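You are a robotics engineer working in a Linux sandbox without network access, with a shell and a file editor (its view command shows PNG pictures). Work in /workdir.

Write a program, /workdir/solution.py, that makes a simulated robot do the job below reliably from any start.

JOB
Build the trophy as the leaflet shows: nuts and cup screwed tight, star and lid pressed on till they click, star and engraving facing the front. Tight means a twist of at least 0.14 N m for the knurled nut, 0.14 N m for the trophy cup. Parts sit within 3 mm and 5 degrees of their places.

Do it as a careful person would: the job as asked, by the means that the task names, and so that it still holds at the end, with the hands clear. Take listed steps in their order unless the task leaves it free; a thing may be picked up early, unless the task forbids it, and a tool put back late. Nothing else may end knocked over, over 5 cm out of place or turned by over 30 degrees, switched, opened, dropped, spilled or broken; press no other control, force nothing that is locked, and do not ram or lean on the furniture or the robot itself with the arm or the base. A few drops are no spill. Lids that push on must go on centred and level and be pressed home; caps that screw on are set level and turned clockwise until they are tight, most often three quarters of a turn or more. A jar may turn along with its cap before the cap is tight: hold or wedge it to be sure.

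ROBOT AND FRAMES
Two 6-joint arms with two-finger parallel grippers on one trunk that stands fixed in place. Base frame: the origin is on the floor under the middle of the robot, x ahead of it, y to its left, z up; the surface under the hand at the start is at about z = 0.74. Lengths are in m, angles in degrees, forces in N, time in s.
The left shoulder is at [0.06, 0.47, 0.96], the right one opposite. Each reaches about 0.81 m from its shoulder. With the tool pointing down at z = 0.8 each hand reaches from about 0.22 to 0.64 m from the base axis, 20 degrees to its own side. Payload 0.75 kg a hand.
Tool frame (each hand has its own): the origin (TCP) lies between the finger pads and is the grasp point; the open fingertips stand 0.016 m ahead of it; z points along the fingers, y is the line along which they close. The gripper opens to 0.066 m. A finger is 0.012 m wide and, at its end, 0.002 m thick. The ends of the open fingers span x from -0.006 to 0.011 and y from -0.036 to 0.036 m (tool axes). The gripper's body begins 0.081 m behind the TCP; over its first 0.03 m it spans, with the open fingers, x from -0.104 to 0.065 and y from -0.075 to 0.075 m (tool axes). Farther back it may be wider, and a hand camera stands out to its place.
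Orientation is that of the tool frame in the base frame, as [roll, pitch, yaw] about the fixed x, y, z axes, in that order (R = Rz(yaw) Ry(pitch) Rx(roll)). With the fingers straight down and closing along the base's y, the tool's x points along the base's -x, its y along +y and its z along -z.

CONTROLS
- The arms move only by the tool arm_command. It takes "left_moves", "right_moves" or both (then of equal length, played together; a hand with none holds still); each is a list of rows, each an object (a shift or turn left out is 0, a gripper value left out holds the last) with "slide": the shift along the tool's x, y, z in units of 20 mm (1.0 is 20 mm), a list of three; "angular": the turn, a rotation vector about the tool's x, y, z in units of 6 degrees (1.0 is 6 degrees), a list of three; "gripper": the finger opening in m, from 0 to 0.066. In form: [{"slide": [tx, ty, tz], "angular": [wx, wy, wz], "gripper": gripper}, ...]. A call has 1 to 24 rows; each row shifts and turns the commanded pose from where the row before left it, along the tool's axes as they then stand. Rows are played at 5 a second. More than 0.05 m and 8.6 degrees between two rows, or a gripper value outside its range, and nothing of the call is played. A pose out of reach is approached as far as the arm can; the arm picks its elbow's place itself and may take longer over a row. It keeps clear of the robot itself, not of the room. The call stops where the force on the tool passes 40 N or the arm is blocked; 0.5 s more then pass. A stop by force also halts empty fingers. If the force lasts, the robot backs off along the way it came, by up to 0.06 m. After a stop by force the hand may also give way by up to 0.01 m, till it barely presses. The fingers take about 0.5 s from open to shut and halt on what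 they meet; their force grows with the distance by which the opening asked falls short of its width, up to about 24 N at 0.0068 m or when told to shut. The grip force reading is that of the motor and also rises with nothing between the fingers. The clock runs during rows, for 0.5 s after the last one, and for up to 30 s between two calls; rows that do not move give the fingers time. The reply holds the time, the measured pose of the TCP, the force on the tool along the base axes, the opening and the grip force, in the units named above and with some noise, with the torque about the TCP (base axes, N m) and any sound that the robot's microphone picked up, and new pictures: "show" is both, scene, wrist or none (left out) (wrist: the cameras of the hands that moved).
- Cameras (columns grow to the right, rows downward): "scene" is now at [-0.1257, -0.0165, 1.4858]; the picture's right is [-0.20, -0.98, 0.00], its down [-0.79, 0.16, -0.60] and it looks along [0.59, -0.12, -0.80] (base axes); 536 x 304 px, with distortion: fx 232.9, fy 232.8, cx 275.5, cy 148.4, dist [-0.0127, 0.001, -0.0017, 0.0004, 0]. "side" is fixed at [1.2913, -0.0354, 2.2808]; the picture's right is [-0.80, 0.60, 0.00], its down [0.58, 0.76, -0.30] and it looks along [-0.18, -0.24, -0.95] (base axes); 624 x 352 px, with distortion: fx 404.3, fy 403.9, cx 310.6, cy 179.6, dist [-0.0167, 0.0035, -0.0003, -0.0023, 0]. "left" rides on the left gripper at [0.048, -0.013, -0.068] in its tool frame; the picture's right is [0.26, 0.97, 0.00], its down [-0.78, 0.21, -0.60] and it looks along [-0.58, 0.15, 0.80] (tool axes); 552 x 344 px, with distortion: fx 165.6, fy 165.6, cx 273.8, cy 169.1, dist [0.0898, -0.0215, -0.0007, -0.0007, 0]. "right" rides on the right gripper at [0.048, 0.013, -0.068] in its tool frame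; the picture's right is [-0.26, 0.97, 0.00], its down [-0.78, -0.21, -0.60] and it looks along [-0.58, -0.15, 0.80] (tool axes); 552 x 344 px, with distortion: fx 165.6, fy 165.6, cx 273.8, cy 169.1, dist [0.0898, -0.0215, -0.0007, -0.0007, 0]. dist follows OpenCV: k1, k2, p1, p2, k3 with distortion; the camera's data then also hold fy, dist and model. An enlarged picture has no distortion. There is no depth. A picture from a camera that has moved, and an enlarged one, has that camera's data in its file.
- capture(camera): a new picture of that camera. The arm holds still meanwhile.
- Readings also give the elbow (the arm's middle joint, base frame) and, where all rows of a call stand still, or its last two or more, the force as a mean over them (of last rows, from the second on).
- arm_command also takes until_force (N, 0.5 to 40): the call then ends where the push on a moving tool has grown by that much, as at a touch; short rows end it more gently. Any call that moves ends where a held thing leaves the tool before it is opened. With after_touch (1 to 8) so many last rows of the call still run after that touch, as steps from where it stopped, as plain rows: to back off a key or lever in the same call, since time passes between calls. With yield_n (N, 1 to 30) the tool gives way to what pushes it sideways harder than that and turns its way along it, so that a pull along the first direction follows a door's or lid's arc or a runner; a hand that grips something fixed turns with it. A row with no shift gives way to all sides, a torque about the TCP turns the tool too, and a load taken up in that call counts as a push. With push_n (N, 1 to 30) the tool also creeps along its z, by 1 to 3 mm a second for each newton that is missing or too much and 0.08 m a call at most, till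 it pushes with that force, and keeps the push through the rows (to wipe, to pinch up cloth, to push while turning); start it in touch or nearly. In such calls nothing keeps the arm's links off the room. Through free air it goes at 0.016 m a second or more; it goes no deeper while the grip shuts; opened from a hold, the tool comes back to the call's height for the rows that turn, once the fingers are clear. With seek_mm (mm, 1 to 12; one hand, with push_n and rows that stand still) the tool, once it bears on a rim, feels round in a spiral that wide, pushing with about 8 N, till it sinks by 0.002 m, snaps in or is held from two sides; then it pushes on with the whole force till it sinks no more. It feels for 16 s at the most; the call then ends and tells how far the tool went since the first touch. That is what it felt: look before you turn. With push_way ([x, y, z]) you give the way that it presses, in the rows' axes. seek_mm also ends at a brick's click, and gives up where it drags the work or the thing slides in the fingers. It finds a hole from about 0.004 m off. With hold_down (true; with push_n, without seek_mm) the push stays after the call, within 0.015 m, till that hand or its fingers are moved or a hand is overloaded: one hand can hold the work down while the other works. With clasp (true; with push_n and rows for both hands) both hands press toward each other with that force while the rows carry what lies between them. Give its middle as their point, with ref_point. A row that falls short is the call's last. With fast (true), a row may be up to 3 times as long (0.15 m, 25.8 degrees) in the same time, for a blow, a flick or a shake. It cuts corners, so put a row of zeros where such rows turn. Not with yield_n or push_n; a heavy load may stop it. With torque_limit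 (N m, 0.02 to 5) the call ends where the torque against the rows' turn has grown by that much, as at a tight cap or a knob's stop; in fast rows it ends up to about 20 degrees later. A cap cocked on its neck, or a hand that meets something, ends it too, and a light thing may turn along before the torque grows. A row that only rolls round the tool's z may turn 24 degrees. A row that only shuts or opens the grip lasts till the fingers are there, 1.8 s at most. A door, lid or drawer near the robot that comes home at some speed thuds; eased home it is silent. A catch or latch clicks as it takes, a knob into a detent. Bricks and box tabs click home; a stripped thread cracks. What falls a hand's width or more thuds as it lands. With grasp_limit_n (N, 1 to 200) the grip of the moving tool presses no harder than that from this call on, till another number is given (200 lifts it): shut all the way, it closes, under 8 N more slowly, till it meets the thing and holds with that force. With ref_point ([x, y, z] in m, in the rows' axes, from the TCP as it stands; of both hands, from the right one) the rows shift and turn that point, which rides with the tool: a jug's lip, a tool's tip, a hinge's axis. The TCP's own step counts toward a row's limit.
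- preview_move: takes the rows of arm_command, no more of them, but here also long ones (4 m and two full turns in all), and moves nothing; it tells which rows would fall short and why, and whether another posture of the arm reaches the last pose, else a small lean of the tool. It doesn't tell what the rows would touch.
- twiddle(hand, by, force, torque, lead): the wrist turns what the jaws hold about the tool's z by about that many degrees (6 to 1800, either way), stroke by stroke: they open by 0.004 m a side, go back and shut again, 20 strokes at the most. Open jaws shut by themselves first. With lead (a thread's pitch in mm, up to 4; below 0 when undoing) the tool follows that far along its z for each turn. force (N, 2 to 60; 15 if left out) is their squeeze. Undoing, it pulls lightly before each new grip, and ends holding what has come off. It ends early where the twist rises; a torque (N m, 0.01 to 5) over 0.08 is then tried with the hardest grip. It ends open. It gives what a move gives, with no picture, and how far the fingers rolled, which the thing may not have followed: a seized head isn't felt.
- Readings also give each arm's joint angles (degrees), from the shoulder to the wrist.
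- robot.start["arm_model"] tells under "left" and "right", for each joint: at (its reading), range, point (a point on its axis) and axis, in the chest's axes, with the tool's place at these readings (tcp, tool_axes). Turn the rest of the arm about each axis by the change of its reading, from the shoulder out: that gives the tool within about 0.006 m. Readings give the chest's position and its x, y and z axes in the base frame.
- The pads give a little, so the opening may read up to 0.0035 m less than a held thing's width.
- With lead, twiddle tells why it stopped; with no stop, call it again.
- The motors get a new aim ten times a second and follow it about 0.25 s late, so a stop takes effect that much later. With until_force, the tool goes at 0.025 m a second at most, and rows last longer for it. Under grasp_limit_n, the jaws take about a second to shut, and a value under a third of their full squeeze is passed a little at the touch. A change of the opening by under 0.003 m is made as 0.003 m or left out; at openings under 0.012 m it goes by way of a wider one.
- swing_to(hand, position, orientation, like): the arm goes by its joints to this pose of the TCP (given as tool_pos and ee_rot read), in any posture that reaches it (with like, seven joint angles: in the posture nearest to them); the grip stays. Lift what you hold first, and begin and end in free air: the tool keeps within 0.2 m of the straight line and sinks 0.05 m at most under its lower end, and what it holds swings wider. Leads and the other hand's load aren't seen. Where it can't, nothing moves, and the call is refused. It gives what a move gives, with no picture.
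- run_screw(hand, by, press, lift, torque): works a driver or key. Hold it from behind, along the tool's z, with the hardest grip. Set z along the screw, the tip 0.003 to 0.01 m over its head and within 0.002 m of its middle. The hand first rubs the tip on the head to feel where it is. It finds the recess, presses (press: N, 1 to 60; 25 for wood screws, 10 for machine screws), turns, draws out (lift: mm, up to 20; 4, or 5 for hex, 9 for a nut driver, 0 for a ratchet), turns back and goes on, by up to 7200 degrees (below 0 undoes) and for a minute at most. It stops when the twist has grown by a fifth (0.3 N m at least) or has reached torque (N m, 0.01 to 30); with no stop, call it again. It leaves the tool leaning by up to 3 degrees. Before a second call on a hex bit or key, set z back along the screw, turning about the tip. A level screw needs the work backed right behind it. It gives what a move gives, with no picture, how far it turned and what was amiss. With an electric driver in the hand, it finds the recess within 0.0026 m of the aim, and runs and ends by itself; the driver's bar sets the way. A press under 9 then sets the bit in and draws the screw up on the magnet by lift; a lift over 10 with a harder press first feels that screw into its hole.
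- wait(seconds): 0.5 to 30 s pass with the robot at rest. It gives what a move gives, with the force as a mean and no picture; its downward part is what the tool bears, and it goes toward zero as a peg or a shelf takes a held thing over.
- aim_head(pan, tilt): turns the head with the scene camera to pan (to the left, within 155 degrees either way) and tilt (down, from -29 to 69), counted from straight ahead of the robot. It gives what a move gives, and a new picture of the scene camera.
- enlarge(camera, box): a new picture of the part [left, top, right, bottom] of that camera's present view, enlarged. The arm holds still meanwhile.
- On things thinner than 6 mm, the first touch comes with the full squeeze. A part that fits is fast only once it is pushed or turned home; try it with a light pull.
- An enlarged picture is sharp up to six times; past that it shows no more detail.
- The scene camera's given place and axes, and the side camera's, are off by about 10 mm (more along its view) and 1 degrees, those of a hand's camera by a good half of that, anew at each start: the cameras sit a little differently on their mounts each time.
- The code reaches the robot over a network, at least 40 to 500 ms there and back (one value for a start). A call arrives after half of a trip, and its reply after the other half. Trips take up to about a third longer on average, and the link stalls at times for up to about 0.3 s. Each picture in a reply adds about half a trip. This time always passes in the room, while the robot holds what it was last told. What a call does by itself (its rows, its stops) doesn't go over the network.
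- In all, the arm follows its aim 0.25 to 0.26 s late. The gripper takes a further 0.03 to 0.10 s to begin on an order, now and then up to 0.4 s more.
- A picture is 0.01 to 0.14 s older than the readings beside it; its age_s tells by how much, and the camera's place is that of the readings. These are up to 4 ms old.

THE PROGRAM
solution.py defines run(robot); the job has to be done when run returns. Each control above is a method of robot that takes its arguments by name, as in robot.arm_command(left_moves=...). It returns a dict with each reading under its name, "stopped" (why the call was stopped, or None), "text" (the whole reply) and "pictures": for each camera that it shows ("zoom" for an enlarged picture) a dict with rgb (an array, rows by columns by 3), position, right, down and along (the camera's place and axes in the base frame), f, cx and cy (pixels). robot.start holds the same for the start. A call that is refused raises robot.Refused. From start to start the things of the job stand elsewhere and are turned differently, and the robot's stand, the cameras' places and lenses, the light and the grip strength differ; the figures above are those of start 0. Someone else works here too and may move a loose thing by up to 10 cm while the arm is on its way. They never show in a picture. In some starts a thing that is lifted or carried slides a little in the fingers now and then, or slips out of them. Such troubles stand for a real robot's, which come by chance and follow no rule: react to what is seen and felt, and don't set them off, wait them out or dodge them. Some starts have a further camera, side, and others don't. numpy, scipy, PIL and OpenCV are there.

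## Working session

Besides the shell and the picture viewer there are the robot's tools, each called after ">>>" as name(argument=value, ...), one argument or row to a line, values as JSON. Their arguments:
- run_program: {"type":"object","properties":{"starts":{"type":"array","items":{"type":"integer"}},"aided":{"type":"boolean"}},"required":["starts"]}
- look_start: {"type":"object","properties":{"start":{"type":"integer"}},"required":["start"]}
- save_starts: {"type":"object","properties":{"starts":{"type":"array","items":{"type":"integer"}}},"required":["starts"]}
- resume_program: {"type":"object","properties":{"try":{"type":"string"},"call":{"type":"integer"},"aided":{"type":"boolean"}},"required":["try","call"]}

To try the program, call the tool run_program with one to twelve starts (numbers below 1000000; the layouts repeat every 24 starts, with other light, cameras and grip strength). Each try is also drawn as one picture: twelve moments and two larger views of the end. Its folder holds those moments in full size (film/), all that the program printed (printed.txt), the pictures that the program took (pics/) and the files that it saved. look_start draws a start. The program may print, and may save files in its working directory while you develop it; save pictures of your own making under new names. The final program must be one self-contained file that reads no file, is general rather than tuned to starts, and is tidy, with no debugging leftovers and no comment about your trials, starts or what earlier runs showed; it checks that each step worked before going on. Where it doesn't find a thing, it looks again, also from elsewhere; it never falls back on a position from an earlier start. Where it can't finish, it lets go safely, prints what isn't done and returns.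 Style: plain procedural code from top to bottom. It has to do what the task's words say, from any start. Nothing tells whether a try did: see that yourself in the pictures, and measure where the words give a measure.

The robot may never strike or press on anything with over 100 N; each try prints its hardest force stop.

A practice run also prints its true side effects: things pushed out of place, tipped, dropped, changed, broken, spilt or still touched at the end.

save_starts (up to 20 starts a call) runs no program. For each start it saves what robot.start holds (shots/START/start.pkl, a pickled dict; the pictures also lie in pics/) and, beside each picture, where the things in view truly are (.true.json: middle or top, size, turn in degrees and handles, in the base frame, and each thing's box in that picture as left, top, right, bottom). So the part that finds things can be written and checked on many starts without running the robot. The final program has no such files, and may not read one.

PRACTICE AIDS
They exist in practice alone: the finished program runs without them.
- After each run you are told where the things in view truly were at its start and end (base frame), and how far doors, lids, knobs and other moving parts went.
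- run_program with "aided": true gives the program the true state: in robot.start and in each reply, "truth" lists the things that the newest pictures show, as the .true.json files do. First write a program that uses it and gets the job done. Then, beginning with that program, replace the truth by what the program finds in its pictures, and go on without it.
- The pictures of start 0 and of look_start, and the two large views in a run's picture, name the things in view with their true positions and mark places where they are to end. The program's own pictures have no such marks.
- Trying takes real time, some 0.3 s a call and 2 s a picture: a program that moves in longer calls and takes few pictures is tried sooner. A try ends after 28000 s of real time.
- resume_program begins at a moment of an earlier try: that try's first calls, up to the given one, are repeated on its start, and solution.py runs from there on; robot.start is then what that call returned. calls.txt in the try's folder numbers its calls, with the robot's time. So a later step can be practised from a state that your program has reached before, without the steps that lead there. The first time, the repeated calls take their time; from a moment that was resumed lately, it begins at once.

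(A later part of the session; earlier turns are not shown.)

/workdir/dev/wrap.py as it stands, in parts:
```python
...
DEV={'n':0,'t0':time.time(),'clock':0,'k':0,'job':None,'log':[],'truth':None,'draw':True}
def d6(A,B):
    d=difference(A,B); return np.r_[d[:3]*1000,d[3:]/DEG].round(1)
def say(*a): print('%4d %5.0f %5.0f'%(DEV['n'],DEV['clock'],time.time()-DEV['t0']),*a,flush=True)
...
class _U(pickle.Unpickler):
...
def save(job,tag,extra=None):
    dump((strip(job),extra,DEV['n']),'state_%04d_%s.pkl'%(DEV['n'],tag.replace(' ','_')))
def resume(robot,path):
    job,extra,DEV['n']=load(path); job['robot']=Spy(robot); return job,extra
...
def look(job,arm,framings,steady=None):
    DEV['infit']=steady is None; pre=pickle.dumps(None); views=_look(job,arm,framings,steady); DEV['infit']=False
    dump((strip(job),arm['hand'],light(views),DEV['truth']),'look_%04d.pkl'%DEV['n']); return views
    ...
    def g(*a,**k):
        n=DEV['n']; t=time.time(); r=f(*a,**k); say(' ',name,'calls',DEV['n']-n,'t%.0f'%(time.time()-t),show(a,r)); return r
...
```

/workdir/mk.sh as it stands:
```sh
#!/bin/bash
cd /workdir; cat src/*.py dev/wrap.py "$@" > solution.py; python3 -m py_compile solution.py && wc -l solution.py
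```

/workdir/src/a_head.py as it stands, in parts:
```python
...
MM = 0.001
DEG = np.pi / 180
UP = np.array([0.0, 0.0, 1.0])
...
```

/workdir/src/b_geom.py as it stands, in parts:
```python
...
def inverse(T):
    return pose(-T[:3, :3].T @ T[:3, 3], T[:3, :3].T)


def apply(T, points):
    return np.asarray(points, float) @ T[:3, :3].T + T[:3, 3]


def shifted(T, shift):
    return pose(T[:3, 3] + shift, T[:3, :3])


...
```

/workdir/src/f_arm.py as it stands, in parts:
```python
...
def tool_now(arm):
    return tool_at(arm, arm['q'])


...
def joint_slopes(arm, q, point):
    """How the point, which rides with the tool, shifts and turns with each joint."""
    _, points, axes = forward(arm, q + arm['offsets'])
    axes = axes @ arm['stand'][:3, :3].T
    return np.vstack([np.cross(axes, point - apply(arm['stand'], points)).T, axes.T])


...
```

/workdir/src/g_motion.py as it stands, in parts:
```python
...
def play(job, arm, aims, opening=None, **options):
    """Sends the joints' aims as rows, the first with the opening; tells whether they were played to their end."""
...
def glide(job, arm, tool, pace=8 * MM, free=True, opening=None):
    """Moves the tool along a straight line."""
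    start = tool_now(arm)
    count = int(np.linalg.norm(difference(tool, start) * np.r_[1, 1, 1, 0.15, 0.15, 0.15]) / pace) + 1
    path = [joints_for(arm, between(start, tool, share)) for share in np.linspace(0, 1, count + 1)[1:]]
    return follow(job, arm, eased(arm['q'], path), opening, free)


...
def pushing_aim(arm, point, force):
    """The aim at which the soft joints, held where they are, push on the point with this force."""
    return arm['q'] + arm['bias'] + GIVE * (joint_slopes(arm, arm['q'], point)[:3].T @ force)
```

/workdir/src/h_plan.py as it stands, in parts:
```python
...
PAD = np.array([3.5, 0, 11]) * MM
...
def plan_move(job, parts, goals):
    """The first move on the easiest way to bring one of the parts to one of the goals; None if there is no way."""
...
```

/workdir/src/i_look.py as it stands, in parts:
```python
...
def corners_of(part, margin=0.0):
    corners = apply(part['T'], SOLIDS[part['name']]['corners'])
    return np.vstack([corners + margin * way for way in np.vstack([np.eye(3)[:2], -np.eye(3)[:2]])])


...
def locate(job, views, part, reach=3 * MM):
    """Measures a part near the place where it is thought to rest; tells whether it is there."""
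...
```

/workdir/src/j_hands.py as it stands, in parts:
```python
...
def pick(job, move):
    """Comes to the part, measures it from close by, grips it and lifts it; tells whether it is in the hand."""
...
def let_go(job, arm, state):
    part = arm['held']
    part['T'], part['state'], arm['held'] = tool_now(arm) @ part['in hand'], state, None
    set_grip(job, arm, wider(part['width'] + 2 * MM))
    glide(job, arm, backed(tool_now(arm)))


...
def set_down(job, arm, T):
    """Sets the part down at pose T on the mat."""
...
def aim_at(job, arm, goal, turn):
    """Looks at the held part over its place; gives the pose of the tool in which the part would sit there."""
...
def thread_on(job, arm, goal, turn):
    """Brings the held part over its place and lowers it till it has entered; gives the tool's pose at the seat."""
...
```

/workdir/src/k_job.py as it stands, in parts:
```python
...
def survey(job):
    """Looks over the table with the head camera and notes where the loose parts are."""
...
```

```bash
cd /workdir; cat > dev/ov.py <<'E'
import sys,glob,cv2,numpy as np
# usage: ov.py run from to [cols] [scale]
d=glob.glob('/workdir/runs/'+sys.argv[1]+'*')[0]; a,b=int(sys.argv[2]),int(sys.argv[3]); cols=int(sys.argv[4]) if len(sys.argv)>4 else 3; sc=float(sys.argv[5]) if len(sys.argv)>5 else 1
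F=[f for f in sorted(glob.glob(d+'/o_*.jpg')) if a<=int(f.split('/')[-1][2:6])<=b]
I=[cv2.resize(cv2.imread(f),(int(552*sc),int(344*sc)),interpolation=cv2.INTER_CUBIC) for f in F][:18]
h,w=I[0].shape[:2]; M=np.zeros((h*-(-len(I)//cols),w*min(cols,len(I)),3),'u1')
for k,i in enumerate(I): M[k//cols*h:k//cols*h+h,k%cols*w:k%cols*w+w]=i
cv2.imwrite('/tmp/m.png',M); print(len(F))
E
python3 dev/ov.py 012_start2 38 38; head -20 runs/012_start2/printed.txt
```

```text
7
   1     5     5   travel calls 1 t5 left True left [-1.9 -0.6 -3.7 -1.3  0.2  0. ]
   2     9    10   travel calls 1 t5 right True left [ 0.  -1.  -3.4  0.9  0.1 -0. ]
   9    11    20    reg sh0.70 n843 su3 corr [ 9.4  0.9 -3.5  0.3  0.1  0. ] sd [0.09 0.05 0.1 ] tries 3000 t0.2
   9    11    27   survey calls 9 t27 
  10    26    37   travel calls 1 t11 left True left [-3.2 -6.3  3.4 -0.8  0.2  0.1]
  11    27    39   set_grip calls 1 t2 66.0 -> 66.1
  13    28    41   set_grip calls 1 t1 28.0 -> 28.0
  14    28    43   measure_mount calls 4 t6 True [ 6.  -0.3 -4.4 -0.1  0.2 -0.2]
  15    31    44   set_grip calls 1 t1 66.0 -> 66.1
  16    31    47    reg sh0.87 n2614 su2 corr [-12.3   8.1  -2.2   2.3   1.2  -1.6] sd [0.1  0.11 0.12] tries 3500 t1.4
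  17    31    50    reg sh0.85 n220 su1 corr [-0.3 -0.2  0.4  0.   0.  -0.1] sd [0.16 0.2  0.26] tries 100 t0.1
  18    36    53   travel calls 1 t3 left True left [-3.2 -1.3 -2.2  0.1  0.4 -0.3]
  19    37    54   set_grip calls 1 t2 66.0 -> 66.1
  20    37    56    reg sh0.82 n210 su2 corr [-0.5 -1.4 -1.1  0.1  0.3 -0.4] sd [0.18 0.16 0.2 ] tries 199 t0.1
  21    41    59   travel calls 1 t3 left True left [ 0.9 -0.1  3.9 -0.2 -0.3  0.1]
  22    42    61   set_grip calls 1 t2 66.0 -> 66.1
  23    42    62    reg sh0.90 n184 su2 corr [ 0.2 -0.6  0.8  0.1 -0.   0. ] sd [0.12 0.19 0.18] tries 100 t0.1
  24    48    66   travel calls 1 t4 left True left [-0.7  1.3 -1.9 -0.9  0.4  0.3]
  25    53    70   travel calls 1 t4 right True left [-5.   6.7  3.4  0.7 -0.3 -0.1]
  26    54    71   set_grip calls 1 t1 66.0 -> 66.1
```

View /tmp/m.png

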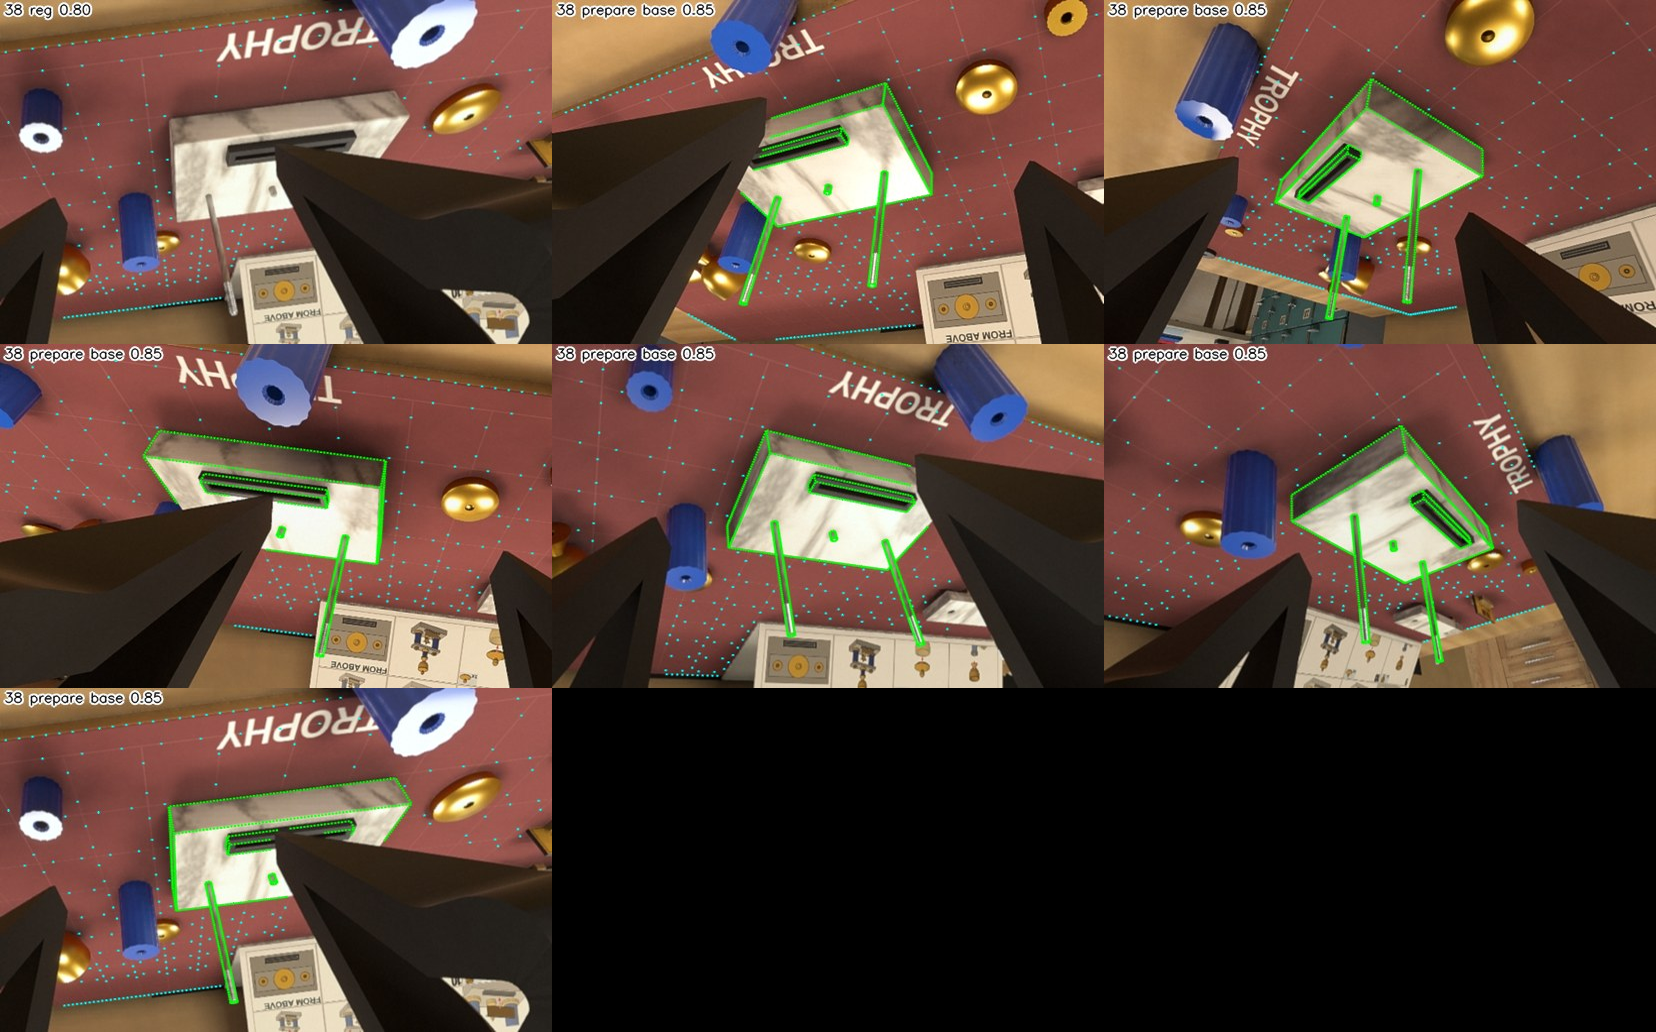

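```bash
cd /workdir; cat > dev/x2.py <<'E'
def bring(job,name):
    for n in range(5):
        goals=[g for g in job['goals'] if g['name']==name and not g['done']]
        m=plan_move(job,[p for p in job['parts'] if p['name']==name and p['state']=='loose'],goals)
        if not pick(job,m): say('pick failed'); survey(job); continue
        say('in hand',d6(m['part']['in hand'],inverse(m['grip'])))
        if m['goal']: return m
        set_down(job,m['arm'],m['rest']@m['turn'])
@guarded
def run(robot):
    job,_=resume(robot,'/workdir/runs/012_start2/state_0038_prepared.pkl')
    m=bring(job,'star'); arm=m['arm']; save(job,'lifted',m)
    seat=thread_on(job,arm,m['goal'],m['turn']); save(job,'over',(m,seat))
    say('in hand',d6(m['part']['in hand'],inverse(m['grip'])))
    aim_at(job,arm,m['goal'],m['turn'])
    glide(job,arm,shifted(seat,5*MM*UP),2*MM,False)
    say('z',d6(tool_now(arm),seat),arm['wrench'])
    aim_at(job,arm,m['goal'],m['turn']); save(job,'touch',(m,seat))
    for F in (4,8,12,16,20,25,30,20,10,0):
        aim=pushing_aim(arm,apply(tool_now(arm),PAD),-F*UP); play(job,arm,[aim,aim,aim])
        J=joint_slopes(arm,arm['q'],tool_now(arm)[:3,3])
        say('F',F,d6(tool_now(arm),seat),'w',arm['wrench'],'lag',(arm['aim']-arm['q']-arm['bias'])/DEG,'tau',J.T@arm['wrench'],job['clicks'])
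    aim_at(job,arm,m['goal'],m['turn'])
    let_go(job,arm,'placed'); v=look(job,arm,[corners_of(m['part'],.03)]); locate(job,v,m['part']); m['goal']['done']=True; save(job,'star')
    say([t for t in DEV['truth'] if 'star' in t['name']])
E
./mk.sh dev/x2.py
```

```text
1657 solution.py
```

>>> resume_program(
  try="012_start2",
  call=38,
  aided=true,
)

```text
start 2: the program ran to its end; ended at 149 s after 61 calls; force stops 0; side effects: tr star is still touched; picture: runs/013_start2/film.png
truly, at the start (base frame, m): wide column foot middle [0.485, 0.141, 0.758], turned -177.0 degrees; tall column middle [0.564, -0.138, 0.787], turned -19.0 degrees; wide column foot middle [0.653, -0.117, 0.758], turned 136.0 degrees; tall column middle [0.371, 0.02, 0.775], turned 55.0 degrees; upper deck middle [0.64, 0.275, 0.799], turned -90.0 degrees; small riser middle [0.354, -0.313, 0.747], turned 4.0 degrees; short column middle [0.43, -0.186, 0.768], turned 136.0 degrees; flat collar middle [0.437, -0.425, 0.756], turned -36.0 degrees; engraved plate middle [0.545, 0.285, 0.768], turned -90.0 degrees; knurled nut middle [0.443, 0.202, 0.758], turned -22.0 degrees; knurled nut middle [0.45, -0.265, 0.758], turned -90.0 degrees; star ornament middle [0.352, 0.231, 0.749], turned -128.0 degrees; trophy cup middle [0.625, -0.238, 0.776], turned -163.0 degrees; trophy lid middle [0.645, -0.325, 0.771], turned -90.0 degrees; trophy base middle [0.51, -0.015, 0.821], turned -90.0 degrees
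truly, at the end (base frame, m): wide column foot middle [0.485, 0.141, 0.758], turned -177.0 degrees; tall column middle [0.564, -0.138, 0.787], turned -19.0 degrees; wide column foot middle [0.653, -0.117, 0.758], turned 136.0 degrees; tall column middle [0.371, 0.02, 0.775], turned 55.0 degrees; upper deck middle [0.64, 0.275, 0.799], turned -90.0 degrees; small riser middle [0.354, -0.313, 0.747], turned 4.0 degrees; short column middle [0.43, -0.186, 0.768], turned 136.0 degrees; flat collar middle [0.437, -0.425, 0.756], turned -36.0 degrees; engraved plate middle [0.545, 0.285, 0.768], turned -90.0 degrees; knurled nut middle [0.443, 0.202, 0.758], turned -22.0 degrees; knurled nut middle [0.45, -0.265, 0.758], turned -90.0 degrees; star ornament middle [0.59, 0.274, 1.072], turned -112.0 degrees; trophy cup middle [0.625, -0.238, 0.776], turned -163.0 degrees; trophy lid middle [0.645, -0.325, 0.771], turned -90.0 degrees; trophy leaflet middle [0.832, 0.2, 0.885], turned -90.0 degrees; trophy base middle [0.51, -0.015, 0.821], turned -90.0 degrees
4] tries 100 t0.1
  59   108   112    fit measure_held star sh0.83 n218 su3 moved [ 1.3 -1.3  1.6 -0.3  0.1 -0.6] at [-223.7  197.8   39.1] tilt 98.1 t0.0
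  65   116   123   settle calls 6 t11 left [ -61.3  212.5   10.  -113.3   40.5  100.4] band [0.05 0.96 0.4  0.24 0.43 0.31]
  67   116   125    reg sh0.79 n807 su6 corr [-0.4  0.  -1.1  0.1  0.1  0.1] sd [0.1  0.1  0.12] tries 100 t0.1
  67   116   125    fit measure_held star sh0.86 n219 su0 moved [-0.  -0.2  0.  -0.2 -0.1 -0.3] at [-185.5  205.5   67.5] tilt 97.3 t0.0
  73   124   136   settle calls 6 t11 left [ -40.3  226.    45.4 -106.5   37.7  107.8] band [0.05 0.96 0.4  0.24 0.43 0.31]
  75   124   139    reg sh0.87 n814 su4 corr [ 0.4 -0.2  0.3 -0.2 -0.1 -0.1] sd [0.13 0.11 0.1 ] tries 100 t0.1
  75   124   139    fit measure_held star sh0.88 n216 su0 moved [-0.2 -0.  -0.2  0.1  0.8  0.2] at [-164.   218.6  102.2] tilt 89.4 t0.0
  81   132   148   settle calls 6 t9 left [ -14.7  242.4   92.1 -101.3   31.5  113.1] band [0.05 0.96 0.4  0.24 0.43 0.31]
  83   132   151    reg sh0.86 n914 su3 corr [ 0.5  0.2  0.1  0.1 -0.1  0.1] sd [0.11 0.14 0.1 ] tries 100 t0.1
  83   132   151    fit measure_held star sh0.89 n215 su0 moved [-0.2 -0.1 -0.   0.1  0.8  0.4] at [-139.2  237.5  146.6] tilt 82.8 t0.0
  89   140   160   settle calls 6 t8 left [  40.9  262.2  178.3 -107.9   17.4  107.1] band [0.05 0.96 0.4  0.24 0.6  0.31]
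  91   140   162    reg sh0.89 n977 su2 corr [-0.1 -0.5  0.6  0.1 -0.  -0. ] sd [0.16 0.19 0.11] tries 100 t0.1
  91   140   163    fit measure_held star sh0.86 n216 su0 moved [ 0.1 -0.1  0.2 -0.3  0.   0.2] at [-82.  258.7 234.5] tilt 87.9 t0.0
  97   147   172   settle calls 6 t9 left [  84.5  277.5  262.3 -113.6    2.6   99.3] band [0.05 0.96 0.4  0.24 0.6  0.31]
  97   147   172 in hand [ 0.8  0.3  0.8 -1.3 -1.4 -0.3]
  99   147   175    reg sh0.87 n823 su1 corr [ 0.3 -0.5  0.   0.1  0.   0. ] sd [0.3  0.35 0.21] tries 100 t0.1
  99   147   175    fit measure_held star sh0.87 n217 su0 moved [ 0.1  0.1  0.  -0.2 -0.  -0.2] at [-36.5 276.5 320.6] tilt 93.4 t0.0
Traceback (most recent call last):
  File "solution.py", line 1629, in run
    try: body(robot)
         ~~~~^^^^^^^
  File "solution.py", line 1648, in run
    glide(job,arm,shifted(seat,5*MM*UP),2*MM,False)
                  ~~~~~~~^^^^^^^^^^^^^^
  File "solution.py", line 61, in shifted
    return pose(T[:3, 3] + shift, T[:3, :3])
                ~^^^^^^^
TypeError: 'NoneType' object is not subscriptable
  99   147   175 end
```

```bash
cd /workdir; head -24 runs/013_start2/printed.txt | cut -c1-220; python3 dev/ov.py 013_start2 0 60; cat runs/013_start2/calls.txt | sed -n 36,44p
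```

```text
  38     0    65   plan_move calls 0 t1 == star left 4.7 h7 az-20 ln41 UP q[-50,27,139,138,28,32] -> az-12 ln59 q[-58,57,69,85,37,-113] 
  39    76    69   travel calls 1 t5 right True left [-0.4  1.2 -0.8  1.3 -0.1  0.4]
  41    86    78   travel calls 2 t9 left True left [ -5.2 -11.    2.6  -0.9   0.3  -1.8]
  42    86    80    reg sh0.96 n18 su2 corr [ 0.6  1.2  0.6  0.4 -0.1  0.3] sd [0.24 0.59 0.7 ] tries 276 t0.0
  42    86    80    fit locate star sh0.85 n291 su1 moved [ 0.1  0.2 -0.4  2.5 -1.  -0.5] at [-278.6  228.2    1.7] tilt 99.1 t0.1
  43    88    81   travel calls 1 t2 left True left [ 0.3 -0.9  0.7 -0.3 -0.3  0.2]
  44    88    83    reg sh0.94 n17 su0 corr [-0.2 -0.4 -0.1  0.  -0.   0. ] sd [0.25 0.56 0.74] tries 100 t0.0
  44    88    83    fit locate star sh0.82 n300 su0 moved [-0.  -0.1 -0.3 -0.9  1.1  0.4] at [-278.4  228.3    1.2] tilt 98.8 t0.1
  45    90    84   settle calls 1 t1 left [ 0.1 -0.  -1.6  0.2  0.1 -0.3] band [0.03 0.96 0.45 0.05 0.3  0.09]
  46    93    86   glide calls 1 t2 left [ 0.2 -1.3  0.6  0.1 -0.2  0.3]
  52    99    93   settle calls 6 t6 left [ 0.1 -1.   0.9 -0.6 -0.1  0. ] band [0.05 0.96 0.4  0.24 0.43 0.31]
  53   100    95   set_grip calls 1 t2 0.0 -> 24.4
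  54   103    98   glide calls 1 t3 left [-0.5  6.1 -7.5  0.8  1.1  0.3]
  54   103    98 in hand [-1.3  0.   0.5  0.3 -0.4  0.4]
  57   108   109   travel calls 3 t11 left True left [ -98.2  206.   -20.9 -110.7   39.2   93.5]
  59   108   112    reg sh0.83 n286 su0 corr [ 0.  -0.1 -0.2  0.1  0.  -0. ] sd [0.08 0.11 0.14] tries 100 t0.1
  59   108   112    fit measure_held star sh0.83 n218 su3 moved [ 1.3 -1.3  1.6 -0.3  0.1 -0.6] at [-223.7  197.8   39.1] tilt 98.1 t0.0
  65   116   123   settle calls 6 t11 left [ -61.3  212.5   10.  -113.3   40.5  100.4] band [0.05 0.96 0.4  0.24 0.43 0.31]
  67   116   125    reg sh0.79 n807 su6 corr [-0.4  0.  -1.1  0.1  0.1  0.1] sd [0.1  0.1  0.12] tries 100 t0.1
  67   116   125    fit measure_held star sh0.86 n219 su0 moved [-0.  -0.2  0.  -0.2 -0.1 -0.3] at [-185.5  205.5   67.5] tilt 97.3 t0.0
  73   124   136   settle calls 6 t11 left [ -40.3  226.    45.4 -106.5   37.7  107.8] band [0.05 0.96 0.4  0.24 0.43 0.31]
  75   124   139    reg sh0.87 n814 su4 corr [ 0.4 -0.2  0.3 -0.2 -0.1 -0.1] sd [0.13 0.11 0.1 ] tries 100 t0.1
  75   124   139    fit measure_held star sh0.88 n216 su0 moved [-0.2 -0.  -0.2  0.1  0.8  0.2] at [-164.   218.6  102.2] tilt 89.4 t0.0
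  81   132   148   settle calls 6 t9 left [ -14.7  242.4   92.1 -101.3   31.5  113.1] band [0.05 0.96 0.4  0.24 0.43 0.31]
3
36 68.3 s arm_command
37 69.4 s arm_command
38 69.8 s enlarge
39 76.3 s arm_command
40 82.1 s arm_command
41 86.1 s arm_command
42 86.5 s enlarge
43 88.5 s arm_command
44 88.8 s enlarge
```

View /tmp/m.png

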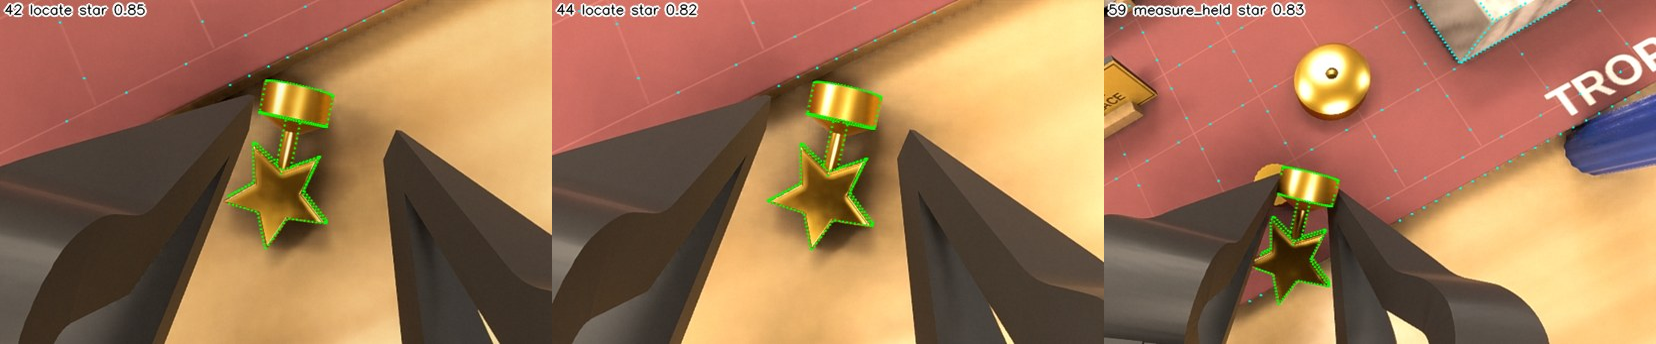

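```bash
cd /workdir && ls && wc -l src/*.py dev/*.py
```

```text
__pycache__
dev
mk.sh
pics
runs
shots
solution.py
src
src_old
start0
    23 src/a_head.py
   219 src/b_geom.py
    88 src/c_models.py
   260 src/d_vision.py
   172 src/e_find.py
   108 src/f_arm.py
   101 src/g_motion.py
   251 src/h_plan.py
   115 src/i_look.py
   122 src/j_hands.py
    86 src/k_job.py
    25 dev/dv.py
    23 dev/e1.py
    33 dev/e2.py
    19 dev/e3.py
    26 dev/e4.py
    55 dev/e5.py
    57 dev/e6.py
    37 dev/e7.py
    36 dev/explib.py
    44 dev/m1.py
    61 dev/m10.py
    20 dev/m11.py
    11 dev/m12.py
     6 dev/m13.py
    31 dev/m14.py
    16 dev/m2.py
    21 dev/m3.py
    52 dev/m4.py
    52 dev/m4s.py
    25 dev/m5.py
    28 dev/m6.py
    24 dev/m7.py
    34 dev/m8.py
    11 dev/m9.py
    17 dev/mont.py
     8 dev/ov.py
    27 dev/rect.py
    39 dev/shape.py
    28 dev/t_find.py
    45 dev/t_plan.py
     8 dev/truth.py
    87 dev/wrap.py
     5 dev/x1.py
    25 dev/x2.py
  2581 total
```

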